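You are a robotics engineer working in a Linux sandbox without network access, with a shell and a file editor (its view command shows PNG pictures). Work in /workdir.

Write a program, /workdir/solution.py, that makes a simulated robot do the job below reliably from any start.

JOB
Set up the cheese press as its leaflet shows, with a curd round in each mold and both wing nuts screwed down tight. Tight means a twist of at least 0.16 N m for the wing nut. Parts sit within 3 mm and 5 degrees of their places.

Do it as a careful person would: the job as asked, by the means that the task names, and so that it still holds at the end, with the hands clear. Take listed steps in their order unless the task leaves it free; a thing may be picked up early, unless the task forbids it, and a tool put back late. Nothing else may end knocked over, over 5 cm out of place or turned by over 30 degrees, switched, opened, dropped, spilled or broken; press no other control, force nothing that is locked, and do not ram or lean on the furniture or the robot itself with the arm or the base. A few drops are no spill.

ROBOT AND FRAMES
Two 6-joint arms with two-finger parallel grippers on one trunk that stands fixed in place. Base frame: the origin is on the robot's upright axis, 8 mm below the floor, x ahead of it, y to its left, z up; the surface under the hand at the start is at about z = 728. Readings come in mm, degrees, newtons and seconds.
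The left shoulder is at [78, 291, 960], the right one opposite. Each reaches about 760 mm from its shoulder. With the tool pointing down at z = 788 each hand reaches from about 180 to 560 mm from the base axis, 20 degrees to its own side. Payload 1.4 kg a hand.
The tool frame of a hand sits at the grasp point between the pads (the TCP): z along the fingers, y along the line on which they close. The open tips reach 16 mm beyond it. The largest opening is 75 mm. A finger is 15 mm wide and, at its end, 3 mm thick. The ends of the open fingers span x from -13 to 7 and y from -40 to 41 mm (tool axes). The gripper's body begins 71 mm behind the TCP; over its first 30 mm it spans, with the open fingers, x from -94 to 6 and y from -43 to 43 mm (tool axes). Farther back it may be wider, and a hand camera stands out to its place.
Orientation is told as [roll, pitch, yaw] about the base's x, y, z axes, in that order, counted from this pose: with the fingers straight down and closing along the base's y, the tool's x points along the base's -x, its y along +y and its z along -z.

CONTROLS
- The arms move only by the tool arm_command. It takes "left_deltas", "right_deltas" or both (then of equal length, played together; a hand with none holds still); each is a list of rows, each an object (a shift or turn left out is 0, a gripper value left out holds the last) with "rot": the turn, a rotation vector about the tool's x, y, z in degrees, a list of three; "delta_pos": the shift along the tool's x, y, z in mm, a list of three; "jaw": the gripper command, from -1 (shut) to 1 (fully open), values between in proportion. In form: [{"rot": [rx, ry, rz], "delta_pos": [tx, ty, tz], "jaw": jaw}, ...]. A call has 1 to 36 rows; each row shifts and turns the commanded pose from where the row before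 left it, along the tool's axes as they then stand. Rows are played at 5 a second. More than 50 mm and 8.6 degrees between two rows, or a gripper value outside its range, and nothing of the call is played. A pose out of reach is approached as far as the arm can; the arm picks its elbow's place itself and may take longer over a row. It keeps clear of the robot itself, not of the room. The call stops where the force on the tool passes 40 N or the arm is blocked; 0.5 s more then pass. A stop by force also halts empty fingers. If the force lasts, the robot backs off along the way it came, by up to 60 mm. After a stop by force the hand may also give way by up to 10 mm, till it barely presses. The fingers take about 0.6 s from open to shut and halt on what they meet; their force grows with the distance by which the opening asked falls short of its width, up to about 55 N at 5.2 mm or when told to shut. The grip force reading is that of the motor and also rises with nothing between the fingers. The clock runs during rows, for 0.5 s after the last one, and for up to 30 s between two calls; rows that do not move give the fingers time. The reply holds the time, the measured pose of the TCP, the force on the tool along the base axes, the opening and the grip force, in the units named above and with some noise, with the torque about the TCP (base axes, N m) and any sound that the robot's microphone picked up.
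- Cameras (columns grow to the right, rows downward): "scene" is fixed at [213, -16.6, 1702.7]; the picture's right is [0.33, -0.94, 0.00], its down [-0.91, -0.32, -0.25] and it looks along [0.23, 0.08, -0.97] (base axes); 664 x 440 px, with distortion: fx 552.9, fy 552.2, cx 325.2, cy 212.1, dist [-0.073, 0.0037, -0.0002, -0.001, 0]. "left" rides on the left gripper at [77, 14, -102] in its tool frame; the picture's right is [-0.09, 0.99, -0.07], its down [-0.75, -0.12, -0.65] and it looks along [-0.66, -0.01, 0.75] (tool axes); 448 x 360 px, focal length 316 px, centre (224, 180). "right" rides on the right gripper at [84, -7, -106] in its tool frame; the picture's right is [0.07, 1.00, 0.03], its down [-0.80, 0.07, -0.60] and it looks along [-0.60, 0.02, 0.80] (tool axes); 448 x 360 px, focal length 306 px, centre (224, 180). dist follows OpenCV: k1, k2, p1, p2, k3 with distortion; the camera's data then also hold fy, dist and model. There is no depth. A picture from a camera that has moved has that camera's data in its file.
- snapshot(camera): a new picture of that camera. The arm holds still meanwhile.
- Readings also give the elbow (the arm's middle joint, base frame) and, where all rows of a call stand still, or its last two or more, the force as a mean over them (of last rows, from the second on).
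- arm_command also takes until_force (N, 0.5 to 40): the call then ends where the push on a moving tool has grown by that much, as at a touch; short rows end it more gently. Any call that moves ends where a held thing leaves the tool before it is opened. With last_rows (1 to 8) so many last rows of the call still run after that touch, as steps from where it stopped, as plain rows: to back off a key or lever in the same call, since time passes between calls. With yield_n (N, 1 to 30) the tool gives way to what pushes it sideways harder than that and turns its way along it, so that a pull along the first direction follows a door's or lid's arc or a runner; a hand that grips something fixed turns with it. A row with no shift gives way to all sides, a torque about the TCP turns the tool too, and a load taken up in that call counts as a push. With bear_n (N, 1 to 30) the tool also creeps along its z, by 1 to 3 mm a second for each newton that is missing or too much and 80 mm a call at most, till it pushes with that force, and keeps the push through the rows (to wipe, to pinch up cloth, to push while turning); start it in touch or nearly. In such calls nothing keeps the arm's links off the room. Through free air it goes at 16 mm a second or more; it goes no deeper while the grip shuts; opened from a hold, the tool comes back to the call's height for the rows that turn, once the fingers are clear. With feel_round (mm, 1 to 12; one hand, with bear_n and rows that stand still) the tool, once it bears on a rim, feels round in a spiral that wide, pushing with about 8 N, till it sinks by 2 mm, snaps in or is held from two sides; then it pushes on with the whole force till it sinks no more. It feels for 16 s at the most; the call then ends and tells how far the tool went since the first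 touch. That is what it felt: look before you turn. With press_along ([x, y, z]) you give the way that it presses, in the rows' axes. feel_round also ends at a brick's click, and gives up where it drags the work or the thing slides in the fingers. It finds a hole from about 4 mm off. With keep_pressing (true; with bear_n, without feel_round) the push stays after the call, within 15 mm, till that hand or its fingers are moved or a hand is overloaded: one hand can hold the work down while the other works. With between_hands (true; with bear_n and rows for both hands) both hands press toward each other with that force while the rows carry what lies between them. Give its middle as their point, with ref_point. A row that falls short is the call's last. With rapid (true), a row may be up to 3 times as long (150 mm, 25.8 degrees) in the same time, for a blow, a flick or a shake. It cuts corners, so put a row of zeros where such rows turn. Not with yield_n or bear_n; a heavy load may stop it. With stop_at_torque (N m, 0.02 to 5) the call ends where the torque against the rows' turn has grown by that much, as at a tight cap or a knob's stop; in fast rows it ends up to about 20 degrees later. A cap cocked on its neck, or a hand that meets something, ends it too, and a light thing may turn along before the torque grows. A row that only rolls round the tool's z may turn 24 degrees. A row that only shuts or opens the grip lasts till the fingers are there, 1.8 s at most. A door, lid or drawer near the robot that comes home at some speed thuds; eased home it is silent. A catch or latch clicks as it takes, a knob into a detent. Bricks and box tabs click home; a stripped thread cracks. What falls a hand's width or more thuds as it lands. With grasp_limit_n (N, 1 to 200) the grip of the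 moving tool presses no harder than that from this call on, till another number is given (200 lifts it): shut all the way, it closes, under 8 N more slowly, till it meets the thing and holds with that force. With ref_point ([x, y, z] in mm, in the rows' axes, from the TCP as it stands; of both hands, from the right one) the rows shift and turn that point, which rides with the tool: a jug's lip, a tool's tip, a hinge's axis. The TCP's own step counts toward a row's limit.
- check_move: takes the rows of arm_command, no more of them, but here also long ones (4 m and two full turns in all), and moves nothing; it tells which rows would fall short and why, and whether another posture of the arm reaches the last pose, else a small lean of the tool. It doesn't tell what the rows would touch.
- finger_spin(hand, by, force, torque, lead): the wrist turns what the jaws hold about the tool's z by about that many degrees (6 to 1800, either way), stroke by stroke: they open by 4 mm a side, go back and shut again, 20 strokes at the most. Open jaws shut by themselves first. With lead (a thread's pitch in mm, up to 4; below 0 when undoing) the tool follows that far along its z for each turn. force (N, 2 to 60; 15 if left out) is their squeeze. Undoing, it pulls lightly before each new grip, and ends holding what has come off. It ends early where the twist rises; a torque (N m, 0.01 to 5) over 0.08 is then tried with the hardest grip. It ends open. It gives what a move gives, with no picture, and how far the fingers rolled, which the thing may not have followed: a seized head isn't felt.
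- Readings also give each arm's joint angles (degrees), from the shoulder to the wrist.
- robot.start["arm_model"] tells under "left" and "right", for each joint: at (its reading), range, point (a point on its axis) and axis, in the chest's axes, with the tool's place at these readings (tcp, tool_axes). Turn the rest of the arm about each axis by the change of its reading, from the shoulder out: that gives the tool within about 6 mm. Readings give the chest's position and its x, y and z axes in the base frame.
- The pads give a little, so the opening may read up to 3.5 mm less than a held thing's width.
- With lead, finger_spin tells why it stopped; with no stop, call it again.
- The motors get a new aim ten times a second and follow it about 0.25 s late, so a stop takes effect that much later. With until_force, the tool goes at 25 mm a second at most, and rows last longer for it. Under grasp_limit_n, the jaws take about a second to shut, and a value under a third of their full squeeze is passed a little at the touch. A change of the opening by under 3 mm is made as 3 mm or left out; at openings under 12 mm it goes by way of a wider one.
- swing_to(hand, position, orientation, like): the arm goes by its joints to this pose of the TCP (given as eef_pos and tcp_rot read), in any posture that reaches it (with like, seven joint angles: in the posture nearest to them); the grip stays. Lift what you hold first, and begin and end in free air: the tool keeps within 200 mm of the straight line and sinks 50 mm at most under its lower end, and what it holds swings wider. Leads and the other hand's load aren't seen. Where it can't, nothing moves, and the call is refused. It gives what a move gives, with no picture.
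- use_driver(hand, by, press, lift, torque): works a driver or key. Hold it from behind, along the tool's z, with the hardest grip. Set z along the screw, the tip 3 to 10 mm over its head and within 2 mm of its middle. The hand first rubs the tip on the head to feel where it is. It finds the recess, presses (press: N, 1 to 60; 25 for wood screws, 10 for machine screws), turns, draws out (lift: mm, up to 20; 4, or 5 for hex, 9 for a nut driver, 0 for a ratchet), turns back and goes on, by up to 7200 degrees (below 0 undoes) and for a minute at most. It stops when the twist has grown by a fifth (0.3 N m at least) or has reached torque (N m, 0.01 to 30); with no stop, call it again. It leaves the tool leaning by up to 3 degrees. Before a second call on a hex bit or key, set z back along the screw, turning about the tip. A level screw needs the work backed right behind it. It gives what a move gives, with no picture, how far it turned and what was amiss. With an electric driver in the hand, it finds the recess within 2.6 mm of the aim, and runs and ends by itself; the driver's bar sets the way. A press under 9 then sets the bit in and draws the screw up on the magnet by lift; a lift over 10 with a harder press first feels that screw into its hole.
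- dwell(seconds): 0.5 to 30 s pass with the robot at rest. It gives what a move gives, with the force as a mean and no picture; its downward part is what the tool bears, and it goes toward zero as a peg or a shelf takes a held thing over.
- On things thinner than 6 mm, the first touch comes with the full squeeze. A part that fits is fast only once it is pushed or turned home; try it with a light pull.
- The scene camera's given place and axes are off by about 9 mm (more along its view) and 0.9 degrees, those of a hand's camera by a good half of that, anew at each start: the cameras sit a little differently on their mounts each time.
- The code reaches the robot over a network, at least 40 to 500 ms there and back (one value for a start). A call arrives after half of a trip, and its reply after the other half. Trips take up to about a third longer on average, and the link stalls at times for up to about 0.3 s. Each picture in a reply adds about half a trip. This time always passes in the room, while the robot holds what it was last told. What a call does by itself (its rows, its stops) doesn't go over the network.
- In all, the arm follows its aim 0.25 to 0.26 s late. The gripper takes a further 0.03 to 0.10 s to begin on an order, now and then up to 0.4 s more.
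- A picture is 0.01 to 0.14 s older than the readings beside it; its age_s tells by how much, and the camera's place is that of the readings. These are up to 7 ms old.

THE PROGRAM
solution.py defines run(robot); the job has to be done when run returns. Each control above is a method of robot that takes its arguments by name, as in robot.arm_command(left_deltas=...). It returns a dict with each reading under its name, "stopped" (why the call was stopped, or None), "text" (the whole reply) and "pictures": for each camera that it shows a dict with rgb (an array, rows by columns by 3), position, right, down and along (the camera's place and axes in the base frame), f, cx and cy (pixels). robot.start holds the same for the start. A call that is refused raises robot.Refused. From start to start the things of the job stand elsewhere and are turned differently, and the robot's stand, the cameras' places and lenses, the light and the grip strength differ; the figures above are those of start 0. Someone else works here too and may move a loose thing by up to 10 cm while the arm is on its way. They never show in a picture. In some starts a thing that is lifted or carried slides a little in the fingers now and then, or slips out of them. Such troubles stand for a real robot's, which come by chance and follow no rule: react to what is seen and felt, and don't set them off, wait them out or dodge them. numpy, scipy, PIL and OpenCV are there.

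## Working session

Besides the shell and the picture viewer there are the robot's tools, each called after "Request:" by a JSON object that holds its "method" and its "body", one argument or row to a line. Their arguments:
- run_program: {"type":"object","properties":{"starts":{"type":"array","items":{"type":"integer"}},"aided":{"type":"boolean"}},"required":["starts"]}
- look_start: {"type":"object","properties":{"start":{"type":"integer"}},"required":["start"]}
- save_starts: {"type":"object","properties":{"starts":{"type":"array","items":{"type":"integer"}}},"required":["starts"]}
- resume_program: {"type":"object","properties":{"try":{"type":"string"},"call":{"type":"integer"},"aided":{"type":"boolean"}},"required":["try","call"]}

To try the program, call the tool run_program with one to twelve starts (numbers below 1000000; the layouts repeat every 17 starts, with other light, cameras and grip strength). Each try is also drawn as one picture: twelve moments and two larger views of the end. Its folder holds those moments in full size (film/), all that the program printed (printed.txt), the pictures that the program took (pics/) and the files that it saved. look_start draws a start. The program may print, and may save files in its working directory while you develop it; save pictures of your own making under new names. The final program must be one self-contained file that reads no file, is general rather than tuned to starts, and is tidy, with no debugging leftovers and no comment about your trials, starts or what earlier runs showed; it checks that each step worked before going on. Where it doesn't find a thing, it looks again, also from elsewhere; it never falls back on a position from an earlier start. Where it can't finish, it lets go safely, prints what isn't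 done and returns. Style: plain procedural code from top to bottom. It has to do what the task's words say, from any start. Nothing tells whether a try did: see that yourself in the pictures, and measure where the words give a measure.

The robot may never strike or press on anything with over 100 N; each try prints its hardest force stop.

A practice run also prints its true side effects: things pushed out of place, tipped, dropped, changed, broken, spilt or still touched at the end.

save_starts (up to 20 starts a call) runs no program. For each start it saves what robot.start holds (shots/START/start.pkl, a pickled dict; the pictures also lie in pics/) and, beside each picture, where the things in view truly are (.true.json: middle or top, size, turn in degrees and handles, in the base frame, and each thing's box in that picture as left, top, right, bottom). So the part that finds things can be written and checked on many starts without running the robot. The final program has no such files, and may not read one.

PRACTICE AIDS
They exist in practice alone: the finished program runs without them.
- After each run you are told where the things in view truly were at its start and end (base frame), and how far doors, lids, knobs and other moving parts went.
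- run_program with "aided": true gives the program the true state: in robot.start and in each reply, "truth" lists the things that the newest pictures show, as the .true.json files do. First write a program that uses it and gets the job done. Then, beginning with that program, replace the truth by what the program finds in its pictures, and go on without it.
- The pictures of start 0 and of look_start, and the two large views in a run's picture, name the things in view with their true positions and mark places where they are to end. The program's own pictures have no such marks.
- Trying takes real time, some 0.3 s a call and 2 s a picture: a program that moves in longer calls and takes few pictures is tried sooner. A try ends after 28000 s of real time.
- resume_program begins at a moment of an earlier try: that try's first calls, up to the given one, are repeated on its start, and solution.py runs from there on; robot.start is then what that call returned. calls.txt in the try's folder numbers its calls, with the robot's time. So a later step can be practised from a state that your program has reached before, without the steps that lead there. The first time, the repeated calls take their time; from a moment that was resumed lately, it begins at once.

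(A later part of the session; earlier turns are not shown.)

```bash
cd /workdir; cat src/p7_act.py
```

```text
# ---------------------------------------------------------------- looking, taking and putting down

SQUEEZE = {'curd': 3, 'mold': 15, 'spring': 20, 'follower': 30, 'washer': 30, 'nut': 30}
WEIGHT = {'base': 5.35, 'bar': 0.75, 'pan': 0.5, 'curd': 0.6}
TIPPING = {'curd': 24, 'mold': 24, 'follower': 24, 'spring': 16, 'washer': 24, 'nut': 16}
FOUND = 0.34
FAIR, POOR = -14, -24
SLACK = (14, 9)
LIFT = [frame(), frame(35 * Z)]


def park(hand):
    if abs(ARMS[hand]['posture'] - PARKED[hand]).max() > 5:
        travel(hand, PARKED[hand], rest=0)


def vantage(hand, place, distances, slopes, appeal):
    """Brings the hand's camera to look at a place; appeal rates the directions of view."""
    options = np.array(list(itertools.product(distances, slopes, range(-130, 131, 10), (-25, 0, 25))))
    cameras = np.array([frame(place, turn(Z * bearing) @ turn(Y * (slope - 90)) @ DOWN @ turn(Z * (roll + 90)))
                        @ frame(-far * Z, turn(X * -8)) for far, slope, bearing, roll in options])
    postures = posture_for(hand, cameras @ inv(mount(hand)))
    good = room(hand, postures) > 1
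    options, eyes, postures = options[good], cameras[good, :3, 3], postures[good]
    gaps = clearance(hand, postures, ARMS[hand]['width'], lying_about()) if good.any() else np.zeros(1)
    if gaps.max() < 5:
        raise RuntimeError(f'the {hand} camera cannot look there')
    worth = appeal(unit(place - eyes)) - 30 * np.exp(-gaps / 8) - options[:, 0] / 100 - abs(options[:, 3]) / 80
    balls, radii = arm_balls(OTHER[hand], ARMS[OTHER[hand]]['posture'], ARMS[OTHER[hand]]['width'], False)
    beyond = np.maximum((balls - place) @ unit(eyes - place).T, 30)
    aside = norm(balls[:, None] - place - beyond[..., None] * unit(eyes - place), axis=-1) - radii[:, None]
    worth += np.clip(aside.min(0), -10, 15) / 8 - 6 * screened(place - 30 * X, eyes)
    for thing in lying_about():
        if distance(thing, place[None])[0] > 12:
            worth -= 2 * hides(thing, np.tile(place, (len(eyes), 1)), eyes)
    goals = []
    for _ in range(4):
        goals.append(postures[worth.argmax()])
        worth -= 10 * (abs(postures - goals[-1]).max(1) < 30)
    travel(hand, *goals, rest=3)


def take_stock(views):
    """Finds all parts that aren't known to be on the press."""
    bare = bare_ground(views)
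    area = (off_board(PLAN) < 110) & (bare < 0.8)
    known = [thing for thing in WORLD['things'] if 'rides' in thing or thing is WORLD['base']]
    for kind, count in COUNTS.items():
        wanted = count - sum(thing['kind'] == kind for thing in known)
        if wanted:
            known += [thing for thing in detect(kind, views, area, known)[:wanted] if thing['worth'] > FOUND - 0.03]
        if kind == 'base' and known and WORLD['doubt'] > 0.01:
            WORLD.update(scale=known[0]['size'][0], doubt=1e-5)
    WORLD['things'] = known
    map_clutter(bare)


def find_again(hand, thing):
    """Looks from four sides for a thing that isn't where it was."""
    place, views, sights = middle(thing), [], [X]
    place[2] = ground(place) + 10
    for _ in range(4):
        vantage(hand, place, (290, 340), (45, 60, 75), lambda sight: 4 * cdist(sight, sights).min(1))
        views.append(look(hand))
        sights = [unit(place - view['pose'][:3, 3]) for view in views]
    align(views)
    area = (norm(PLAN - place[:2], axis=-1) < 130) & (off_board(PLAN) < 120) & (bare_ground(views) < 0.7)
    found = detect(thing['kind'], views, area, lying_about(thing), 0.4)
    log('found', *[(middle(one), '%.0f %.2f' % (tilt(one['pose']), one['worth'])) for one in found[:2]], show=(views, found[:1] or [thing]))
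    if not found or found[0]['worth'] < FOUND:
        raise RuntimeError(f'a {thing["kind"]} is not where it was')
    thing.update(found[0])


def still_there(hand, thing, least):
    """Takes a picture of a loose thing and, if it shows about where it should, corrects its pose."""
    view, trial, others = look(hand), dict(thing), lying_about(thing)
    refit(trial, freedom(4, 1, 2, 4, blur(thing)), [view], 0.3, others, 0.45)
    if trial['shown'][0] < 10:
        return True
    earlier = [dict(old, pose=shifted(old['pose'], middle(trial) - middle(thing))) for old in thing['views'][-6:]]
    refit(trial, freedom(2, 2, 6, 8, blur(thing)), [*earlier, view], [2] * len(earlier) + [0.3], others, 0.4, NEAR)
    toppled = dict(trial)
    refit(toppled, freedom(2, 1, 14, 14), [view], 0.3, others, 0.55)
    if toppled['scores'][0] > trial['scores'][-1] + 0.12 and toppled['score'] > 0.42:
        trial, earlier = toppled, []
    log('still', thing['kind'], middle(trial) - middle(thing), trial['scores'], trial['shown'][-1], '%.3f' % (trial['size'][0] / WORLD['scale']), show=([view], [trial]))
    if trial['scores'][-1] < least:
        return False
    thing.update(trial, views=[*earlier, view])
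    return True


def rate_picking(thing, things):
    """For each hand and grip: the tool's pose and how well the thing can be picked up so from among the things."""
    for awkward in (0, 1):
        thing['awkward'] = awkward
        tools, worth = zip(*[rate_grips(hand, thing, [thing['pose']], (), SLACK[awkward], things) for hand in HANDS])
        worth = worth - grips(thing)[2]
        if worth.max() > POOR:
            break
    return np.array(tools), worth


def best_of(worth):
    return np.unravel_index(worth.argmax(), worth.shape)


def arrive(hand, tool, within):
    """Slides to a pose, and corrects while the tool rests too far from it."""
    for _ in range(3):
        stopped = slide(hand, tool)
        if stopped or norm(tool[:3, 3] - ARMS[hand]['tool'][:3, 3]) < within:
            return stopped
    return None


def blur(thing):
    """By what share blurred edges may make a thing look smaller or larger."""
    return 0.25 / SHAPES[thing['kind']]['reach']


def grip_freedom(hand):
    """How a held thing may differ from where it is thought to be: by sliding along the pads, and in depth."""
    tool, thing = ARMS[hand]['tool'], ARMS[hand]['held']
    turns = np.vstack([tool[:3, :3].T * [[2], [5], [3]], thing['pose'][:3, 2] * 7 * (thing['kind'] == 'base')])
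    moves = np.vstack([np.c_[tool[:3, :3].T * [[2.5], [1], [1.5]], np.zeros((3, 3))],
                       np.c_[np.radians(cross(turns, middle(thing) - tool[:3, 3])), turns]])
    deeper = np.r_[(thing['pose'] - tool @ mount(hand))[:3, 3], 0, 0, 0, 1, 1, 1] * blur(thing)
    return block_diag(moves.T @ moves, freedom(0, 0, 0, 0, blur(thing))[6:, 6:]) + np.outer(deeper, deeper)


def refit(thing, spread, views, slack, others, enough, reaches=WIDE):
    """Fits a thing from its last pose and, while that scores too little, from poses round about."""
    chance, best, pivot = np.random.default_rng(0), dict(merit=-1), middle(thing)
    axis = thing['pose'][:3, 2] * is_round(thing['kind'])
    for number in range(20):
        shift, rotation, grow = chance.multivariate_normal(np.zeros(9), spread * number / 5).reshape(3, 3)
        move = frame(pivot + shift, turn(rotation - axis * (axis @ rotation))) @ frame(-pivot)
        trial = dict(thing, pose=move @ thing['pose'], size=thing['size'] * (1 + grow))
        fit([trial], [spread], views, reaches, slack, [other for other in others if other is not thing])
        change = np.r_[middle(trial) - pivot, turn_of(trial['pose'][:3, :3] @ thing['pose'][:3, :3].T)]
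        trial['merit'] = trial['score'] - min(change @ inv(spread[:6, :6]) @ change / 200, 0.1)
        if trial['merit'] > best['merit'] + 0.03:
            best = trial
        if best['merit'] > enough:
            break
    thing.update(best)


def watch(hand, place, count, sights=()):
    """Pictures of a place from the hand's camera, from directions that differ from each other."""
    views, sights = [], [-Z, *sights]
    for _ in range(count):
        vantage(hand, place, (280, 330, 390), (20, 30, 45, 60, 75), lambda sight: 4 * cdist(sight, sights).min(1))
        views.append(look(hand))
        sights.append(unit(place - views[-1]['pose'][:3, 3]))
    return views


def close_on(hand, thing, width):
    """Shuts the fingers; the thing is held if they stop at its width."""
    arm = ARMS[hand]
    set_jaws(hand, 0, SQUEEZE.get(thing['kind'], 200))
    log('closed', thing['kind'], arm['width'], width)
    if not max(width - (12 if thing['kind'] == 'curd' else 5), 0.5) < arm['width'] < width + 4:
        return False
    arm.update(held=thing, hold=inv(arm['tool']) @ thing['pose'], grip_width=arm['width'], slid=0, firm=True,
               load=WEIGHT.get(thing['kind'], 0) * WORLD['scale'] ** 3)
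    return True


def check_width(hand):
    arm = ARMS[hand]
    if arm['width'] < max(arm['grip_width'] - 5, 0.4 * arm['grip_width']):
        kind = arm['held']['kind']
        arm.update(held=None, load=0)
        raise RuntimeError(f'the {kind} slipped out of the fingers')


def fit_in_fingers(hand, views, slack, others):
    """Fits the held thing where it was in the fingers or, if that scores little, where it may have slid to."""
    thing, closing, trials = ARMS[hand]['held'], ARMS[hand]['tool'][:3, 1], []
    for sunk in range(0, 21, 5):
        trials.append(dict(thing, pose=shifted(thing['pose'], sunk * (closing * closing[2] - Z))))
        refit(trials[-1], grip_freedom(hand), views, slack, others, 0.55)
        trials[-1]['merit'] -= 0.08 * (sunk > 0)
        if trials[0]['merit'] > 0.55:
            break
    thing.update(max(trials, key=lambda trial: trial['merit']))


def keep_grip(hand, view):
    """Notes how the thing sits in the fingers. One that has slid far is no longer held safely."""
    arm = ARMS[hand]
    before, arm['hold'] = arm['hold'], mount(hand) @ inv(view['fitted']) @ arm['held']['pose']
    arm['slid'] = arm['slid'] + (arm['hold'] @ inv(before))[:3, 3]
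    if arm['firm'] and norm(arm['slid']) > 8:
        arm['firm'] = False
        raise RuntimeError(f'the {arm["held"]["kind"]} slid in the fingers')


def check_grip(hand, views=()):
    """Measures how the thing sits in the fingers, in a new picture, which it gives, and in other views."""
    arm = ARMS[hand]
    thing = arm['held']
    check_width(hand)
    views, before = [look(hand), *views], thing['pose']
    fit_in_fingers(hand, views, [0.1] + [1.5] * (len(views) - 1), lying_about())
    log('grip', thing['kind'], (thing['pose'] - before)[:3, 3] @ arm['tool'][:3, :3], turn_of(thing['pose'][:3, :3] @ before[:3, :3].T) @ arm['tool'][:3, :3], thing['scores'], thing['shown'], show=(views, [thing]))
    keep_grip(hand, views[0])
    return views[0]


def fits_in(hand, tool):
    posture = posture_for(hand, within_reach(hand, tool))
    return clearance(hand, posture[None], ARMS[hand]['opening'], [], False)[0] > -11


def reach_for(hand, thing, tool, width, least=0.3):
    """Goes to a grip under the eye of the hand's camera and shuts the fingers. Gives whether they hold the thing."""
    arm, grip, back = ARMS[hand], inv(thing['pose']) @ tool, way_out(tool)
    arm['opening'] = min(max(width + 24, 55), OPENING)
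    travel(hand, posture_for(hand, shifted(tool, 45 * back)), rest=3)
    if still_there(hand, thing, least):
        arm['opening'] = min(width + SLACK[thing['awkward']], OPENING)
        slide(hand, shifted(thing['pose'] @ grip, 16 * back))
        if still_there(hand, thing, least) and fits_in(hand, thing['pose'] @ grip):
            arrive(hand, thing['pose'] @ grip, 2)
            log('at', (inv(thing['pose'] @ grip) @ arm['tool'])[:3, 3], show=(thing['views'][-1:], [thing]))
            if norm((thing['pose'] @ grip - arm['tool'])[:3, 3]) < 7 and close_on(hand, thing, width):
                arm['hold'][1, 3] -= point(arm['hold'] @ grip, 10 * Z)[1]
                return True
            set_jaws(hand, width + 14)
        slide(hand, shifted(tool, 45 * back))
    arm['opening'] = OPENING
    return False


def wing_grip():
    place, depth, rotation, _, _ = HANDLES['nut'][0]
    return grip_on(np.array(place) * WORLD['scale'], depth, rotation)


def meeting(giver):
    """A posture in which a hand offers its nut to the other one, and that one's grip on it."""
    taker, arm = OTHER[giver], ARMS[giver]
    places = itertools.product((280, 340, 400, 460), (-120, -60, 0, 60, 120), WORLD['board']['pose'][2, 3] + [130, 200, 270])
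    turns = [frame(rotation=turn(Z * bearing) @ turn(Y * lean) @ turn(Z * spin))
             for bearing in range(0, 360, 30) for lean in (20, 45, 70) for spin in range(0, 360, 30)]
    poses = (np.array([frame(place) for place in places])[:, None] @ turns).reshape(-1, 4, 4)
    options = []
    for grip in symmetries(arm['held']) @ wing_grip():
        giving, taking = (posture_for(hand, poses[:, None] @ tool @ [frame(), frame(-45 * Z)])
                          for hand, tool in ((giver, inv(arm['hold'])), (taker, grip)))
        good = np.minimum(room(giver, giving), room(taker, taking)).min(1) > 10
        options += [(a, b, grip) for a, b in zip(giving[good], taking[good])]
    for giving, taking, grip in sorted(options, key=lambda option: norm(np.array(option[:2]) - HOME)):
        arm['ahead'] = [giving[0]]
        gaps = np.r_[clearance(giver, giving, 30, lying_about()), clearance(taker, taking, 60, lying_about())]
        arm['ahead'] = []
        if (gaps > [25, 25, 4, 20]).all():
            return giving[0], grip
    raise RuntimeError('the hands find no place to meet')


def hand_over(giver):
    """Passes a nut that was picked up on its side to the other hand, which takes it by the wing tips."""
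    taker, arm = OTHER[giver], ARMS[giver]
    nut, (posture, grip) = arm['held'], meeting(giver)
    travel(giver, posture, rest=3)
    for _ in range(3):
        nut['views'] = [check_grip(giver)]
        arm['held'] = None
        try:
            taken = reach_for(taker, nut, nut['pose'] @ grip, WING_SPAN * WORLD['scale'], 0.15)
        finally:
            arm['held'] = None if ARMS[taker]['held'] else nut
        if taken:
            set_jaws(giver, arm['width'] + 12)
            slide(giver, arm['tool'] @ frame(-45 * Z))
            set_jaws(giver, OPENING)
            check_grip(taker, [look(giver)])
            park(giver)
            return taker
    raise RuntimeError('the hands could not pass the nut')


def to_pass_on(thing):
    """Which grips hold a nut by its faces, so that it has to be passed to the other hand."""
    return grips(thing)[1] == OVER_HUB * WORLD['scale']


def take(thing, tools, worth):
    """Picks a thing up with the best of the rated grips. Gives the hand that has it, or else looks for it anew."""
    side, number = best_of(worth)
    hand, tool = HANDS[side], tools[side, number]
    log('take', thing['kind'], middle(thing), 'tilt %.0f' % tilt(thing['pose']), hand, number, '%.1f' % worth.max(), tool[:3, 2], 'AWKWARD' * thing['awkward'])
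    if worth.max() == -np.inf:
        raise RuntimeError(f'no hand gets at a {thing["kind"]}')
    park(OTHER[hand])
    ARMS[hand]['tried'].append(tool)
    if not reach_for(hand, thing, tool, grips(thing)[1][number]):
        find_again(hand, thing)
        return None
    thing['source'] = thing['pose']
    slide(hand, shifted(ARMS[hand]['tool'], 16 * unit(Z + thing['awkward'] * 3 * way_out(tool))), 6, rest=0)
    slide(hand, shifted(tool, 45 * way_out(tool)))
    check_grip(hand)
    ARMS[hand]['tried'].pop()
    return hand_over(hand) if to_pass_on(thing)[number] else hand


def best_goal(hand, goals, moves):
    """Of the goals and their likes, the one that suits the way in which the thing is held; None if none does."""
    arm = ARMS[hand]
    copies = (np.array(goals)[:, None] @ symmetries(arm['held'])).reshape(-1, 4, 4)
    worth = rate_tools(hand, [move @ copies @ inv(arm['hold']) for move in moves], arm['width'] + 9, lying_about())
    log('goal', hand, '%.1f' % worth.max(), copies[worth.argmax()][:3, 3])
    return copies[worth.argmax()] if worth.max() > -np.inf else None


def relax(hand):
    """Takes the strain off the arm, so that it neither presses nor jumps when the fingers open."""
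    send(hand, subdivide(hand, [ARMS[hand]['command'], ARMS[hand]['angles']], 15))


def let_go(hand, rise):
    arm = ARMS[hand]
    relax(hand)
    arm['held'].update(views=[], squash=np.eye(4), size=np.full(3, WORLD['scale']))
    arm.update(held=None, load=0, sag=np.zeros(6))
    set_jaws(hand, arm['width'] + 10 + 5 * (arm['width'] > 30))
    slide(hand, shifted(arm['tool'], rise * Z), 20)
    arm['ahead'] = []


def put_down(hand, goal, settled):
    """Carries the held thing to a pose on the board and leaves it to settle into a second one."""
    arm, thing = ARMS[hand], ARMS[hand]['held']
    travel(hand, posture_for(hand, shifted(goal, 35 * Z) @ inv(arm['hold'])))
    check_grip(hand, watch(OTHER[hand], thing['pose'][:3, 3], thing['kind'] == 'base'))
    slide(hand, shifted(goal, 30 * Z) @ inv(arm['hold']), 6, rest=0)
    arrive(hand, shifted(goal, 8 * Z) @ inv(arm['hold']), 4)
    slide(hand, shifted(goal, -2 * Z) @ inv(arm['hold']), 4, free=False)
    let_go(hand, 35)
    set_jaws(hand, OPENING)
    thing.update(pose=settled, views=[look(hand), look(OTHER[hand])])
    refit(thing, freedom(4, 1, 1, 5), thing['views'], 1, lying_about(), 0.5)
    log('moved', thing['kind'], (thing['pose'] - settled)[:3, 3], turn_of(thing['pose'][:3, :3] @ settled[:3, :3].T), thing['scores'], thing['shown'], show=(thing['views'], [thing]))
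    if thing['score'] < FOUND:
        find_again(hand, thing)


def footprint(thing, poses):
    skin = SHAPES[thing['kind']]['skin']
    return carry(poses, skin[skin[:, 2] < (25 if thing['kind'] == 'nut' else 3)][::2] * thing['size'] + 4 * Z)


def spots_on_board(spins, step):
    cells = PLAN[::step, ::step].reshape(-1, 2)
    cells = cells[(off_board(cells) < -20) & (cells[:, 0] > 235)]
    return np.array([frame(place, turn(Z * spin)) for spin in spins for place in at_height(cells, ground(cells))])


def free_spots(thing, base, takers):
    """Poses on the board in which a thing has room, and their worth: away from the base, near one of the takers."""
    poses = spots_on_board(range(0, RESTS[thing['kind']][0][1], 15), 4)
    feet = footprint(thing, poses)
    gaps = np.where(off_board(feet).max(1) < 40, on_map('to_clutter', feet).min(1) - 15, 0)
    for other in [base, *lying_about(thing)]:
        under = carry(inv(poses), middle(other)[None])[:, 0] * [1, 1, 0] + 2 * Z
        gaps = np.min([gaps, distance(other, feet).min(1), distance(dict(thing, pose=np.eye(4)), under)], 0)
    if gaps.max() <= 5:
        raise RuntimeError(f'there is no room for the {thing["kind"]}')
    poses, gaps = poses[gaps > 5], gaps[gaps > 5]
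    places = poses[:, :3, 3]
    far = cdist(places[:, :2], [shoulder(hand)[:2] for hand in takers]).min(1)
    worth = (-20 * np.exp(-gaps / 15) - np.maximum(far - 420, 0) / 10 - norm(places - middle(thing), axis=1) / 150
             - np.maximum(290 - places[:, 0], 0) * SHAPES[thing['kind']]['reach'] / 200
             - np.maximum(110 - distance(base, places), 0) / 7 - np.maximum(off_board(places) + 40, 0) / 6)
    order = np.argsort(-worth)
    chosen = np.r_[order[:40], np.random.default_rng(0).permutation(order[40:])[:6000 // len(symmetries(thing))]]
    return poses[chosen], worth[chosen] - worth.max()


def ways_to_rest(thing, closing):
    """How a thing can be left on a spot: a handicap, the poses to let go in, and those that it settles into.

    One that is held by its faces is laid on its side; any other is stood up, a little tipped if need be.
    """
    kind, upright = thing['kind'], symmetries(thing)
    if abs(closing[2]) > 0.7:
        lying = np.vstack([resting(kind, turn(Z * spin) @ rotation, 0 * Z)['pose'] @ upright
                           for rotation, _ in RESTS[kind][1:] for spin in range(0, 360, 90)])
        return [(0, lying, lying)]
    skin, most, ways = SHAPES[kind]['skin'] * thing['size'], TIPPING.get(kind, 0), []
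    for angle in sorted(range(-most, most + 1, 8), key=abs):
        tipped = upright @ frame(rotation=turn(closing * angle))
        feet = skin[carry(tipped, skin)[..., 2].argmin(1), None]
        ways.append((abs(angle) / 3, shifted(tipped, carry(upright - tipped, feet)[:, 0]), upright))
    return ways


def best_spot(hand, thing, grip, width, spots):
    """The best of the free spots for a thing that is held so: its worth, the pose to let go in, the settled one."""
    best = -np.inf, None, None
    for handicap, *poses in ways_to_rest(thing, grip[:3, 1]):
        if best[0] > -handicap - 3:
            break
        goals, settled = (spots[0][:, None] @ pose for pose in poses)
        tools = goals.reshape(-1, 4, 4) @ grip
        worth = rate_tools(hand, [move @ tools for move in LIFT], width + 9, lying_about(thing))
        worth = worth.reshape(goals.shape[:2]) + spots[1][:, None] - handicap
        if worth.max() > best[0]:
            best = worth.max(), goals[best_of(worth)], settled[best_of(worth)]
    return best


def rate_moving(thing, picking, spots):
    """For the most promising hands and grips: how well the thing can be taken to one of the free spots so."""
    (holds, widths, _), passed = grips(thing), to_pass_on(thing)
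    worth, left = np.full(picking.shape, -np.inf), picking.copy()
    for _ in range(30):
        side, number = best_of(left)
        if left.max() <= worth.max() + 3:
            break
        if passed[number]:
            putting = best_spot(HANDS[1 - side], thing, wing_grip(), WING_SPAN, spots)[0]
        else:
            putting = best_spot(HANDS[side], thing, holds[number], widths[number], spots)[0]
        worth[side, number] = left.max() + putting
        left[side, number] = -np.inf
    return worth


def put_aside(hand, spots):
    arm = ARMS[hand]
    worth, goal, settled = best_spot(hand, arm['held'], inv(arm['hold']), arm['width'], spots)
    if worth == -np.inf:
        raise RuntimeError(f'there is no way to put the {arm["held"]["kind"]} down')
    log('spots', arm['held']['kind'], hand, '%.0f' % worth, goal[:2, 3], 'tipped %.0f' % norm(turn_of(goal[:3, :3] @ settled[:3, :3].T)))
    put_down(hand, goal, settled)


def move_aside(thing, base):
    for _ in range(5):
        tools, picking = rate_picking(thing, lying_about())
        spots = free_spots(thing, base, HANDS)
        hand = take(thing, tools, rate_moving(thing, picking, spots))
        if hand:
            return put_aside(hand, spots)
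    raise RuntimeError(f'a {thing["kind"]} could not be picked up')


def fetch(thing, goals, moves, enough):
    """Gets a thing into a hand that can bring it to one of the goals. Gives that hand and goal.

    Where no grip that is good enough suits both places, the thing is first stood on a better spot.
    A nut is held true enough only if it is taken standing, from straight above, by its wing tips.
    """
    for _ in range(7):
        tools, picking = rate_picking(thing, lying_about())
        _, widths, handicaps = grips(thing)
        nut, lying = thing['kind'] == 'nut', abs(thing['pose'][2, 2]) < 0.7
        true = (widths == WING_SPAN * WORLD['scale']) & (handicaps <= 1) if nut else True
        putting = np.array([rate_grips(hand, thing, goals, moves, 8, lying_about(thing), wanted & true)[1]
                            for hand, wanted in zip(HANDS, np.isfinite(picking) | (handicaps < 2))])
        takers = np.array(HANDS)[(putting - handicaps).max(1) >= (putting - handicaps).max() - 3]
        worth, spots = np.where(nut and tilt(thing['pose']) > 8, -np.inf, picking + putting), None
        log('direct', '%.1f' % worth.max())
        if worth.max() < enough:
            free = free_spots(thing, WORLD['things'][0], takers)
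            detour = rate_moving(thing, picking, free)
            if detour.max() > worth.max() + (-12 if lying else 2):
                worth, spots = detour, free
        hand = take(thing, tools, worth)
        goal = best_goal(hand, goals, moves) if hand and not spots else None
        if goal is not None:
            return hand, goal
        if hand:
            put_aside(hand, spots or free_spots(thing, WORLD['things'][0], takers))
            enough -= 8 * bool(spots)
    raise RuntimeError(f'a {thing["kind"]} could not be picked up')
```

```bash
cd /workdir; cat src/p8_set.py
```

```text
# ---------------------------------------------------------------- setting the parts up

# In the leaflet's order: each kind's distance from the base's middle, the height of its place, and
# the height of the top of what it has to pass over or into on its way there.
STACK = {'pan': (0, 27, ROD_TOP), 'curd': (SEAT_X, 34, 34), 'mold': (SEAT_X, 30, 70.4),
         'follower': (SEAT_X, 70.4, 87.6), 'bar': (0, 110.6, ROD_TOP), 'spring': (ROD_X, 128, ROD_TOP),
         'washer': (ROD_X, 153, ROD_TOP), 'nut': (ROD_X, ROD_TOP - 3.3, ROD_TOP)}
PLACES = [(kind, side * STACK[kind][0]) for kind in STACK for side in (1, -1)[:COUNTS[kind]]]
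NUT_SEAT, THREAD_PITCH = 161.7, 1.27
TIGHT = 0.16


def press():
    base = WORLD['base']
    return [base] + [thing for thing in WORLD['things'] if 'rides' in thing]


def part_at(place):
    return next((thing for thing in WORLD['things'] if 'rides' in thing and thing['place'] == place), None)


def on_press(x, height, spin=0):
    return WORLD['base']['pose'] @ frame(np.array([x, 0, height]) * WORLD['scale'], turn(Z * spin))


def in_press(place):
    return point(inv(sized(WORLD['base'])), place)


def spin_on_press(pose):
    return heading(pose[:3, 0] @ WORLD['base']['pose'][:3, :3])


def work_spot(base, others):
    """Where both hands reach over the rods best, with few things in the way; and these things."""
    poses = spots_on_board((80, 90, 100), 3)
    poses = poses[(off_board(poses[:, :3, 3]) < -45) & (abs(poses[:, 1, 3]) < 30) & (poses[:, 0, 3] > 310)]
    rods = carry(poses, np.array([X, -X]) * ROD_X)[..., :2]
    far = norm(rods - [shoulder(hand)[:2] for hand in HANDS], axis=-1).max(1)
    blocked = np.array([distance(dict(base, pose=np.eye(4)), carry(inv(poses) @ sized(other), SHAPES[other['kind']]['skin'])
                                 * [1, 1, 0]).min(1) < 16 for other in others])
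    best = (np.exp((far - 375) / 20) + blocked.sum(0) + 2 * abs(poses[:, 0, 0])).argmin()
    return poses[best], [other for other, in_way in zip(others, blocked[:, best]) if in_way]


def shut_in(thing, base, spot):
    """Whether a thing is better taken now than when its turn comes, with the press on the spot."""
    earlier = PLACES[:[kind for kind, _ in PLACES].index(thing['kind'])]
    parts = [new_thing(kind, spot @ frame([x, 0, STACK[kind][1]])) for kind, x in earlier]
    later = rate_picking(thing, [thing, dict(base, pose=spot), *parts])[1].max()
    return later < POOR and rate_picking(thing, lying_about())[1].max() > later + 5


def place_base(base):
    """Clears a spot near the robot and carries the base there."""
    spot, in_way = work_spot(base, lying_about(base))
    log('spot', spot[:3, 3], [thing['kind'] for thing in in_way])
    for thing in lying_about(base):
        if any(thing is other for other in in_way) or shut_in(thing, base, spot):
            move_aside(thing, dict(base, pose=spot))
    hand, goal = fetch(base, [spot], LIFT, -np.inf)
    put_down(hand, goal, goal)
    if norm(base['pose'][:3, 3] - spot[:3, 3]) > 25 or tilt(base['pose']) > 2.5:
        raise RuntimeError('the base does not stand on its spot')
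    base['pose'] = base['pose'] @ frame(rotation=turn(Z * 180 * (base['pose'][1, 0] < 0)))
    WORLD['base'] = base


def measure(thing, spread, views, slack, reaches=NEAR):
    """Fits a thing and the press together."""
    parts, trial = [part for part in press() if part is not thing], dict(thing, rides=None)
    fit([*parts, trial], [freedom(2, 1.5, 0.3, 1)] * len(parts) + [spread], views, reaches, slack)
    thing.update({key: trial[key] for key in ('pose', 'size', 'score', 'scores', 'shown')})
    if sum((part['scores'] - 0.22) @ part['shown'] for part in parts) < 0:
        raise RuntimeError('the press is not where it was')


def sight(hand, *earlier):
    """Measures the held thing with both hands' cameras. Gives its pose in the press's frame."""
    check_width(hand)
    thing, views = ARMS[hand]['held'], [look(hand), look(OTHER[hand]), *earlier]
    slack = [0.2, 1.5, 1.5][:len(views)]
    before, was = thing['pose'], WORLD['base']['pose']
    measure(thing, grip_freedom(hand), views, slack)
    if min(thing['scores'][0], thing['score']) < 0.42:
        fit_in_fingers(hand, views, slack, press())
        measure(thing, grip_freedom(hand), views, slack)
    log('sight', 'base', (WORLD['base']['pose'] - was)[:3, 3], WORLD['base']['scores'], thing['kind'], (thing['pose'] - before)[:3, 3], turn_of(thing['pose'][:3, :3] @ before[:3, :3].T), thing['scores'], thing['shown'], '%.3f' % (thing['size'][0] / WORLD['scale']), show=(views, [thing, *press()]))
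    keep_grip(hand, views[0])
    return inv(sized(WORLD['base'])) @ thing['pose']


def bring(hand, pose, step, rest=2):
    arm = ARMS[hand]
    slide(hand, shifted(pose, arm['lead']) @ inv(arm['hold']), step, rest=rest, free=False)
    check_width(hand)


def lower(hand, pose, step, hole=0, gain=(0.6, 0.6, 0)):
    """Takes the held thing down to a pose and learns by how much the arm misses it. Gives the height left."""
    arm = ARMS[hand]
    bring(hand, pose, step)
    miss = point(arm['held']['pose'] - pose, hole * X)
    arm['lead'] = np.clip(arm['lead'] - np.clip(miss, -3, 3) * gain, -6, 6)
    log('lower', miss @ WORLD['base']['pose'][:3, :3], turn_of(arm['held']['pose'][:3, :3] @ pose[:3, :3].T), 'lead', arm['lead'] @ WORLD['base']['pose'][:3, :3], arm['force'])
    return miss[2]


def hover(hand, x, spin, moves):
    """Carries the held thing over its place and brings the other hand's camera to watch it there.

    A long thing hides the press from its own hand's camera, so it is also seen lengthwise once. The
    move by which that view corrects the aim is given back.
    """
    arm, (_, low, top) = ARMS[hand], STACK[ARMS[hand]['held']['kind']]
    tools = np.array(moves) @ on_press(x, low, spin) @ inv(arm['hold'])
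    travel(hand, posture_for(hand, tools[-1]), rest=3)
    arm.update(ahead=list(posture_for(hand, tools)), lead=np.zeros(3))
    own, closing, place = (tools[-1] @ mount(hand))[:3, 2], tools[-1, :3, 1], on_press(x, top)[:3, 3]
    if not x:
        vantage(OTHER[hand], place, (280, 330, 380), (15, 25, 35, 50), lambda way: -10 * (way @ closing) ** 2 + 2 * way[:, 2])
        lengthwise = look(OTHER[hand])
    vantage(OTHER[hand], place, (200, 240, 280, 330)[not x:], (15, 25, 35, 50),
            lambda way: 3 * norm(cross(way, own), axis=1) - (4 if x else -2) * (way @ closing) ** 2)
    seeming = sight(hand)
    true = seeming if x else sight(hand, lengthwise)
    log('bias', (seeming - true)[:3, 3], turn_of((seeming @ inv(true))[:3, :3]))
    aim = sized(WORLD['base']) @ seeming @ inv(sized(WORLD['base']) @ true)
    lower(hand, aim @ on_press(x, top + (9 if x else 16), spin), 4, gain=0.7)
    return aim


def search_step(hand, attempt):
    """A shift of the aim that spirals outward once a few attempts have failed, farthest along the camera's view."""
    step = turn(Z * 137 * attempt) @ X * np.clip(attempt / 3 - 0.7, 0, 2.5) * [1.5, 0.7, 0]
    return frame(turn(Z * heading(ARMS[hand]['tool'][:3, 0])) @ step)


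def thread(hand, x, top, holes, aim):
    """Dips the held thing on to a top again and again, correcting its aim, till it slides down past it.

    holes are the places along the thing's x that meet a top; a thing with two leans toward the first.
    """
    thing, lean = ARMS[hand]['held'], frame(rotation=turn(Y * 5 * np.sign(holes[0])))
    for attempt in range(16 * len(holes)):
        sight(hand)
        misses = [in_press(point(sized(thing), hole * X)) - [x + hole, 0, top] for hole in holes]
        log('thread', *misses)
        outside = [hole for hole, miss in zip(holes, misses) if miss[2] > -4 or norm(miss[:2]) > 7]
        if outside:
            level = search_step(hand, attempt // len(holes)) @ aim @ on_press(x, top)
            to_hole = frame(outside[0] * WORLD['scale'] * X)
            leaning = level @ to_hole @ lean @ inv(to_hole)
            bring(hand, shifted(leaning, 8 * Z), 6, 1)
            if lower(hand, shifted(leaning if len(outside) > 1 else level, -8 * Z), 3.5, outside[0]) > 4:
                bring(hand, shifted(leaning, (9 if x else 7.5) * Z), 6)
        elif lower(hand, aim @ on_press(x, top - 16), 5) < 6:
            return
        else:
            bring(hand, on_press(x, top + (9 if x else 16)), 6)
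    raise RuntimeError(f'the {thing["kind"]} does not go into its place')


def settle(hand, x, height):
    """Sets the held thing down again and again till it stands on the middle of its place."""
    for attempt in range(12):
        if attempt:
            bring(hand, on_press(x, height + (4 if ARMS[hand]['held']['kind'] == 'follower' else 10)), 6, 1)
        lower(hand, on_press(x, height - 1), 3.5)
        miss = sight(hand)[:3, 3] - [x, 0, height]
        log('settle', miss)
        if norm(miss * [1, 1, 0.3]) < 1.1 + attempt / 8:
            return


def stack(thing, x):
    """Takes a part down to its place and lets go of it. Gives the hand that did it."""
    _, low, top = STACK[thing['kind']]
    rise = (max(top, low + 15) - low + 24) * WORLD['scale']
    moves = [frame(Z * height) for height in np.linspace(0, rise, 2 + int(rise / 35))]
    hand, goal = fetch(thing, [on_press(x, low)], moves, FAIR if x else 1.6 * FAIR)
    ARMS[hand]['hold'] = ARMS[hand]['hold'] @ inv(goal) @ on_press(x, low)
    aim = hover(hand, x, 0, moves)
    if top > low:
        nearer = np.copysign(ROD_X, in_press(ARMS[hand]['tool'][:3, 3])[0])
        thread(hand, x, top, (0,) if x else (nearer, -nearer), aim)
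    for height in np.arange(top - 40, low + 12, -30):
        lower(hand, on_press(x, height), 8)
    if thing['kind'] in ('curd', 'mold', 'follower', 'spring') or lower(hand, on_press(x, low - 1), 6) > 4:
        settle(hand, x, low)
    let_go(hand, rise)
    return hand


def catch_thread(hand, x, spin):
    """Dips the held nut on to the rod and turns it where it sinks deeper than usual, till it holds against a light pull."""
    heights = [0]
    for attempt in range(24):
        aim = search_step(hand, attempt // 2)
        lower(hand, aim @ on_press(x, ROD_TOP - 3, spin), 3.5)
        miss = sight(hand)[:3, 3] - [x, 0, ROD_TOP]
        log('settle', miss)
        if miss[2] < np.median(heights) + 0.2 and norm(miss[:2]) < 3.5:
            for turned in (50, 100, 150):
                bring(hand, aim @ on_press(x, ROD_TOP - 7, spin - turned), 12)
            bring(hand, aim @ on_press(x, ROD_TOP + 5, spin - 150), 4)
            pulled = sight(hand)[:3, 3] - [x, 0, ROD_TOP]
            log('catch', pulled, ARMS[hand]['force'])
            if -7 < pulled[2] < -0.7 and norm(pulled[:2]) < 5:
                return
            bring(hand, on_press(x, ROD_TOP + 11, spin - 150), 6, 0)
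        heights.append(miss[2])
        bring(hand, on_press(x, ROD_TOP + 9, spin), 14, 1)
    raise RuntimeError('the nut does not catch the thread')


def start_nut(nut, x):
    """Starts a nut on its rod and lets go of it. Gives the hand that did it."""
    moves = [on_press(x, rise, -turned) @ inv(on_press(x, 0))
             for turned, rise in ((150, 30), (150, 0), (100, 0), (50, 0), (0, 0), (0, 27))]
    hand, goal = fetch(nut, [on_press(x, STACK['nut'][1], spin) for spin in range(0, 180, 15)], moves, 0.7 * FAIR)
    hover(hand, x, spin_on_press(goal), moves)
    catch_thread(hand, x, spin_on_press(goal))
    let_go(hand, 30)
    return hand


def sits(thing, place, views, slack):
    """Measures a part, starting from its place on the press. Counts it to the press if it sits there."""
    kind, x = place
    thing.update(pose=on_press(x, thing.get('height', STACK[kind][1]), spin_on_press(thing['pose'])),
                 rides=WORLD['base'], place=place)
    fit(press(), [freedom(3, 2, 0.3, 1)] * len(press()), views, NEAR, slack)
    measure(thing, freedom(2, 2, 3, 2), views, slack, CLOSE)
    if kind == 'nut':
        refit(thing, freedom(1, 1.5, 1, 30), views, slack, press(), 0.42)
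    miss = in_press(thing['pose'][:3, 3]) - [x, 0, STACK[kind][1]]
    log('SET', kind, x, miss, tilt(thing['pose']), thing['score'], thing['scores'], thing['shown'], show=(views, [thing, *press()]))
    thing['height'] = STACK[kind][1] + miss[2]
    if kind == 'nut':
        miss[2] = 2.2 * max(miss[2], 0)
    if thing['score'] < 0.28 or norm(miss * [1, 1, 0.7]) > (2.7 if abs(x) == SEAT_X else 3.6) or tilt(thing['pose']) > 6:
        del thing['rides'], thing['height']
        thing['views'] = views
        refit(thing, freedom(4, 6, 8, 10), views, slack, press(), 0.55)
        log('loose', in_press(thing['pose'][:3, 3]), tilt(thing['pose']), thing['score'])
    return 'rides' in thing


def handiness(thing, x):
    """Ranks loose parts for a place: one that is nearly there, one that its twin doesn't hinder, one more to that side.

    A lying nut changes hands, so it suits a place if the hand of the other side can pick it up.
    """
    unlike = [other for other in lying_about() if other is thing or other['kind'] != thing['kind']]
    worth, crosswise = rate_picking(thing, lying_about())[1], 0
    if thing['kind'] == 'nut' and tilt(thing['pose']) > 45:
        crosswise = 1 if worth[int(x > 0)].max() > 0.7 * FAIR else -1
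    return (norm(in_press(middle(thing))[:2] - [x, 0]) < 30, worth.max() + 3 > rate_picking(thing, unlike)[1].max(),
            crosswise, middle(thing)[1] * x * (-1 if crosswise else 1))


def set_up(place):
    """Takes the handiest loose part of its kind to a place on the press, and checks that it sits there."""
    kind, x = place
    loose = [thing for thing in WORLD['things'] if thing['kind'] == kind and 'rides' not in thing]
    if not loose:
        raise RuntimeError(f'no {kind} is to be seen')
    thing = max(loose, key=lambda thing: handiness(thing, x))
    hand = start_nut(thing, x) if kind == 'nut' else stack(thing, x)
    if not sits(thing, place, [look(hand), look(OTHER[hand])], [0.2, 1.5]) and thing['score'] <= FOUND:
        raise RuntimeError(f'the {kind} did not stay at its place')


def stroke(hand, nut, x, spin, last):
    """Turns the gripped nut clockwise, a step at a time, till the last spin or till it is tight.

    It is tight once several readings of the twist, less that of the idle nut, lie well over what is asked.
    """
    arm, twists = ARMS[hand], nut.setdefault('twists', [0.08] * 9)
    while spin > last + 3 and not nut.get('tight'):
        rising = max(twists[-3:]) > np.median(twists) + TIGHT / 2
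        step = min(5 if rising else 15 if nut['height'] < NUT_SEAT + 2.2 else 45, spin - last)
        spin, nut['height'] = spin - step, nut['height'] - THREAD_PITCH * step / 360
        nut['pose'] = on_press(x, max(nut['height'], NUT_SEAT), spin)
        if slide(hand, nut['pose'] @ wing_grip(), 18, free=False) or arm['width'] < 0.85 * WING_SPAN * WORLD['scale']:
            return
        twists.append(arm['torque'][2])
        log('twist', '%.0f' % spin, nut['height'], arm['torque'][2], arm['force'], (inv(nut['pose']) @ arm['tool'] @ inv(wing_grip()))[:3, 3], arm['width'])
        nut['tight'] = np.clip(twists[-6:] - np.median(twists) - TIGHT, 0, 0.1).sum() > 0.16


def screw_down(nut, x):
    """Runs a started nut down and tightens it, half a turn at a time."""
    hand = 'left' if x > 0 else 'right'
    spins = np.arange(0, 360, 5)
    tools = [[on_press(x, ROD_TOP, spin - turned) @ wing_grip() for spin in spins] for turned in range(-20, 181, 20)]
    first = spins[room(hand, posture_for(hand, np.array(tools))).min(0).argmax()]
    park(OTHER[hand])
    ARMS[hand]['opening'] = 62
    travel(hand, posture_for(hand, on_press(x, ROD_TOP + 22, first) @ wing_grip()), rest=3)
    for _ in range(26):
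        view = look(hand)
        measure(nut, freedom(0.7, 1, 0.5, 10), [view], [0.2])
        refit(nut, freedom(0.7, 1, 0.5, 30), [view], [0.2], press(), 0.42)
        spin = first + 20 - (first + 20 - spin_on_press(nut['pose'])) % 180
        log('stroke', '%.0f' % first, '%.0f' % spin, in_press(nut['pose'][:3, 3]), nut['score'], WORLD['base']['score'], show=([view], [nut, *press()]))
        if nut['score'] < 0.28 or norm(in_press(nut['pose'][:3, 3])[:2] - [x, 0]) > 4:
            raise RuntimeError('the nut is not on its rod')
        arrive(hand, on_press(x, max(nut['height'], NUT_SEAT), spin) @ wing_grip(), 2.5)
        set_jaws(hand, 0)
        if abs(ARMS[hand]['width'] / WORLD['scale'] - WING_SPAN) < 4:
            stroke(hand, nut, x, spin, first - 180)
        relax(hand)
        set_jaws(hand, 62)
        if nut.get('tight'):
            slide(hand, shifted(ARMS[hand]['tool'], 32 * Z))
            return
        for spin in (first - 90, first):
            slide(hand, on_press(x, max(nut['height'], NUT_SEAT) + 3, spin) @ wing_grip(), 24, rest=2 * (spin == first))
    raise RuntimeError('a nut does not get tight')
```

```bash
cd /workdir; cat src/p9_run.py; sed -n 1,182p src/p1_kin.py
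```

```text
# ---------------------------------------------------------------- the job, and getting over mishaps

def succeeds(action, *arguments):
    """Runs an action. Gives whether it went through."""
    try:
        action(*arguments)
        return True
    except (RuntimeError, WORLD['robot'].Refused) as mishap:
        print(f'Mishap: {mishap}.')
        log('MISHAP', mishap)
        return False


def put_away(hand):
    """Lifts the held thing clear of the press and puts it on the board, or back where it has just been taken from."""
    arm, thing = ARMS[hand], ARMS[hand]['held']
    arm['firm'] = False
    check_grip(hand)
    if WORLD['base'] and (abs(in_press(middle(thing))[:2]) < [110, 50]).all():
        rise = STACK[thing['kind']][2] + 20 - in_press(thing['pose'][:3, 3])[2]
        slide(hand, shifted(arm['tool'], max(rise, 0) * Z), 8)
    if thing['kind'] != 'base' and norm((thing['pose'] - thing['source'])[:3, 3]) > 70:
        succeeds(lambda: put_aside(hand, free_spots(thing, WORLD['things'][0], HANDS)))
    if arm['held']:
        put_down(hand, thing['source'], thing['source'])


def withdraw(hand):
    """Opens the fingers where they are and backs away."""
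    arm = ARMS[hand]
    relax(hand)
    arm.update(held=None, load=0, ahead=[], sag=np.zeros(6))
    set_jaws(hand, max(arm['width'] + 14, 45))
    if clearance(hand, arm['posture'][None], arm['width'], lying_about())[0] < 20:
        slide(hand, shifted(arm['tool'], 30 * way_out(arm['tool'])))


def clear_hands():
    for hand in sorted(HANDS, key=lambda hand: bool(ARMS[hand]['held'])):
        if ARMS[hand]['held']:
            succeeds(put_away, hand)
        succeeds(withdraw, hand)
        succeeds(park, hand)
        succeeds(set_jaws, hand, OPENING)


def look_round():
    """Pictures of the whole work place, from other places than before."""
    views = []
    for hand in HANDS:
        for posture in SURVEY * MIRROR[hand] + WORLD['chance'].uniform(-6, 6, SURVEY.shape):
            if room(hand, posture) > 0 and clearance(hand, posture[None], OPENING, lying_about())[0] > 20:
                travel(hand, posture, rest=3)
                views.append(look(hand))
        park(hand)
    align(views)
    return views


def review_press(views):
    """Finds the press again and checks which of the newest parts sit on it. Gives those that show near their places instead."""
    base = WORLD['base']
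    before = base['pose']
    refit(base, freedom(15, 2, 0.5, 10), best_views(views, middle(base), 10), 1, press(), 0.45)
    log('review', (base['pose'] - before)[:3, 3], base['score'])
    if len(press()) == 1 and (base['score'] < 0.4 or norm(base['pose'] - before) > 25):
        WORLD['base'] = None
        return []
    for part in press()[1:]:
        part['pose'] = base['pose'] @ inv(before) @ part['pose']
    close = []
    for hand in HANDS:
        close += watch(hand, on_press(0, 100)[:3, 3], 2)
        park(hand)
    for kind, x in undone()[:1]:
        if not part_at((kind, x)):
            WORLD['things'].append(dict(new_thing(kind, on_press(x, 0)), rides=base, place=(kind, x)))
    parts = press()[1:]
    for side in (1, -1):
        for place in reversed(PLACES):
            part = part_at(place)
            if side * place[1] >= 0 and part:
                if part.get('tight') or sits(part, place, close, 1) or (place[0] == 'mold' and part['score'] > FOUND):
                    break
    return [part for part in parts if 'rides' not in part and part['score'] > FOUND]


def recover():
    clear_hands()
    views = look_round()
    strays = review_press(views) if WORLD['base'] else []
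    take_stock(views)
    for stray in strays:
        alike = [thing for thing in WORLD['things'] if thing['kind'] == stray['kind']]
        if sum('rides' in thing or thing['worth'] > FOUND for thing in alike) < COUNTS[stray['kind']]:
            WORLD['things'].append(stray)


def first_look():
    views = survey()
    calibrate(views)
    for view in views:
        prepare_view(view)
    find_board(views)
    take_stock(views)
    for hand in HANDS:
        set_jaws(hand, OPENING)


def undone():
    return [place for place in PLACES if not part_at(place) or not part_at(place).get('tight', place[0] != 'nut')]


def next_step():
    place = undone()[0]
    if not WORLD['base']:
        bases = [thing for thing in WORLD['things'] if thing['kind'] == 'base']
        if not bases:
            raise RuntimeError('the base is not to be seen')
        place_base(bases[0])
    elif part_at(place):
        screw_down(part_at(place), place[1])
    else:
        set_up(place)


def run(robot):
    begin(robot)
    first_look()
    mishaps = 0
    for _ in range(3 * len(PLACES)):
        if not undone() or mishaps == 10:
            break
        if not succeeds(next_step):
            mishaps += 1
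            succeeds(recover)
    clear_hands()
    for kind, x in undone():
        print('Not done: the', ('right ', '', 'left ')[int(np.sign(x)) + 1] + kind)
"""Sets up the cheese press: pan, curds, molds, followers, bar, springs, washers, wing nuts.

Lengths are in mm, angles in degrees; poses are 4 x 4 matrices in the robot's base frame.
"""
import itertools

import cv2
import numpy as np
from numpy.linalg import inv, norm
from scipy import ndimage
from scipy.linalg import block_diag
from scipy.spatial.distance import cdist

# ---------------------------------------------------------------- geometry

X, Y, Z = np.eye(3)
DOWN = np.diag([-1.0, 1.0, -1.0])


def turn(vector):
    return cv2.Rodrigues(np.radians(np.asarray(vector, float)))[0]


def turn_of(rotation):
    return np.degrees(cv2.Rodrigues(np.ascontiguousarray(rotation))[0].ravel())


def frame(place=(0, 0, 0), rotation=np.eye(3)):
    pose = np.eye(4)
    pose[:3, :3], pose[:3, 3] = rotation, place
    return pose


def carry(pose, points):
    return points @ np.swapaxes(pose[..., :3, :3], -1, -2) + pose[..., None, :3, 3]


def point(pose, local):
    return pose[:3, :3] @ local + pose[:3, 3]


def unit(vectors):
    return vectors / np.maximum(norm(vectors, axis=-1, keepdims=True), 1e-9)


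def cross(a, b):
    return a[..., [1, 2, 0]] * b[..., [2, 0, 1]] - a[..., [2, 0, 1]] * b[..., [1, 2, 0]]


def dot(a, b):
    return np.einsum('...i,...i->...', a, b)


def heading(vector):
    return np.degrees(np.arctan2(vector[1], vector[0]))


def tilt(pose):
    return np.degrees(np.arccos(np.clip(pose[2, 2], -1, 1)))


def wrap(angle, period=360):
    return (angle + period / 2) % period - period / 2


# ---------------------------------------------------------------- the arms' kinematics

HANDS = ('left', 'right')
OTHER = {'left': 'right', 'right': 'left'}
SIDE = {'left': 1, 'right': -1}
JOINT_AXES = (2, 1, 1, 1, 0, 2)
LINKS = np.array([[20, 0, 0], [0, 0, 264], [245, 0, 60], [0, 0, -74], [0, 0, 0], [-44, 0, -166.3]])
LOWEST = np.array([-148, -88, -88, -178, -88, -118])
HIGHEST = np.array([148, 118, 85, -2, 88, 118])
LINK_MASSES = np.array([0, 1.47, 0.98, 0.47, 0.4, 0.7])
LINK_CENTRES = np.array([[0, 0, 0], [0, 0, 132], [120, 0, 54], [0, 0, -55], [0, 0, -5], [0, 0, -70]])
GEAR_LAG = np.array([0.13, 0.05, 0.04, 0.05, 0.06, 0.09])
# What an arm's calibration holds: joint zeros (6), the camera's shift and turn on its bracket
# (6), the joints' flex per N m (6) and play (6) under its weight, and its foot's shift (3).
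CALIBRATION = np.r_[0, -.6, .5, 0, 0, 0, np.zeros(6), 0, .045, .03, .28, .6, 0, 0, .07, .06, .12, .1, 0,
                    0, 0, 0]
CALIBRATION_SPREAD = np.r_[1.2, .5, .5, 3, 3, 3, 4, 4, 8, .35, .35, .35,
                           1e-3, .015, .02, .1, .3, 1e-3, 1e-3, .02, .02, .05, .04, 1e-3, 3, 3, 3]
JOINT_SCATTER = np.array([0.1, 0.04, 0.04, 0.05, 0.08, 0.12])

# The plate that the arms stand on juts out over the table.
PLATE_FRONT, PLATE_LOW, PLATE_HIGH = 170, 794, 865

ARMS = {}
WORLD = {}


def shoulder(hand):
    return np.array([60, 300 * SIDE[hand], 960.1])


def chain(hand, angles, foot=np.eye(4)):
    """The poses of the six links and of the tool, for one or many sets of joint angles."""
    angles = np.radians(angles)
    pose, poses = foot @ frame(shoulder(hand)), []
    for joint, axis in enumerate(JOINT_AXES):
        a, b = (axis + 1) % 3, (axis + 2) % 3
        step = np.zeros(angles.shape[:-1] + (4, 4)) + np.eye(4)
        step[..., a, a] = step[..., b, b] = np.cos(angles[..., joint])
        step[..., b, a] = np.sin(angles[..., joint])
        step[..., a, b] = -step[..., b, a]
        poses.append(pose @ step)
        pose = poses[-1] @ frame(LINKS[joint])
    return poses + [pose @ frame(rotation=DOWN)]


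def forward(hand, angles):
    return chain(hand, angles)[-1]


def inverse(hand, tool):
    """The joint angles for one or many tool poses; NaN where the arm is too short."""
    rotation = tool[..., :3, :3] @ DOWN
    wrist = tool[..., :3, 3] - rotation @ LINKS[5] - shoulder(hand)
    swing = np.arctan2(wrist[..., 1], wrist[..., 0])
    c, s = np.cos(swing)[..., None], np.sin(swing)[..., None]
    out = c * rotation[..., 0, :] + s * rotation[..., 1, :]
    across = c * rotation[..., 1, :] - s * rotation[..., 0, :]
    pitch = np.arctan2(out[..., 2], rotation[..., 2, 2])
    x = np.hypot(wrist[..., 0], wrist[..., 1]) - LINKS[0, 0] - LINKS[3, 2] * np.sin(pitch)
    z = wrist[..., 2] - LINKS[3, 2] * np.cos(pitch)
    upper, fore = norm(LINKS[1]), norm(LINKS[2])
    cosine = (x * x + z * z - upper ** 2 - fore ** 2) / (2 * upper * fore)
    bend = np.arccos(np.where(abs(cosine) <= 1, cosine, np.nan))
    lift = np.arctan2(x, z) - np.arctan2(fore * np.sin(bend), upper + fore * cosine)
    elbow = bend - np.arctan2(LINKS[2, 0], LINKS[2, 2])
    return np.degrees(np.stack([swing, lift, elbow, pitch - lift - elbow,
                                -np.arcsin(np.clip(across[..., 2], -1, 1)),
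                                np.arctan2(across[..., 0], across[..., 1])], -1))


def jacobian(links, place):
    """Shift of a point on the tool (mm) and turn of the tool (degrees) per degree of each joint."""
    axes = np.array([link[:3, axis] for link, axis in zip(links, JOINT_AXES)])
    arms = place - np.array([link[:3, 3] for link in links[:6]])
    return np.vstack([np.radians(cross(axes, arms)).T, axes.T])


def joint_error_terms(hand, angles):
    """The matrix that turns a calibration into true minus read joint angles at this posture."""
    links = chain(hand, angles)
    torque = np.zeros(6)
    for k in range(1, 6):
        rise = jacobian(links, point(links[k], LINK_CENTRES[k]))[2, :k + 1]
        torque[:k + 1] -= 9.81e-3 * LINK_MASSES[k] * np.degrees(rise)
    return np.hstack([np.eye(6), np.zeros((6, 6)), np.diag(torque), np.diag(np.tanh(torque / 0.05)), np.zeros((6, 3))])


def foot_error(hand):
    return WORLD['level'] @ frame(ARMS[hand]['calibration'][24:27])


def true_angles(hand, read, way=0):
    return read + joint_error_terms(hand, read) @ ARMS[hand]['calibration'] - GEAR_LAG * way


def motor_angles(hand, true):
    guess = true - ARMS[hand]['calibration'][:6]
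    return guess + true - true_angles(hand, guess)


def read_pose(reply, hand):
    roll, pitch, yaw = reply[hand + '_tcp_rot']
    return frame(reply[hand + '_eef_pos'], turn(Z * yaw) @ turn(Y * pitch) @ turn(X * roll) @ DOWN)


def read_angles(reply, hand):
    """The motors' angles, made finer than their rounding with the help of the tool's reading."""
    j, side = reply[hand + '_joint angles'], SIDE[hand]
    angles = np.array([-side * j[0], j[1], j[3] - 90, j[4] - 90, side * (j[5] - 90), side * j[6]])
    links = chain(hand, angles)
    place = links[-1][:3, 3]
    slope = jacobian(links, place)[:3]
    return angles + slope.T @ np.linalg.solve(slope @ slope.T + 4 * np.eye(3),
                                              reply[hand + '_eef_pos'] - place)
```

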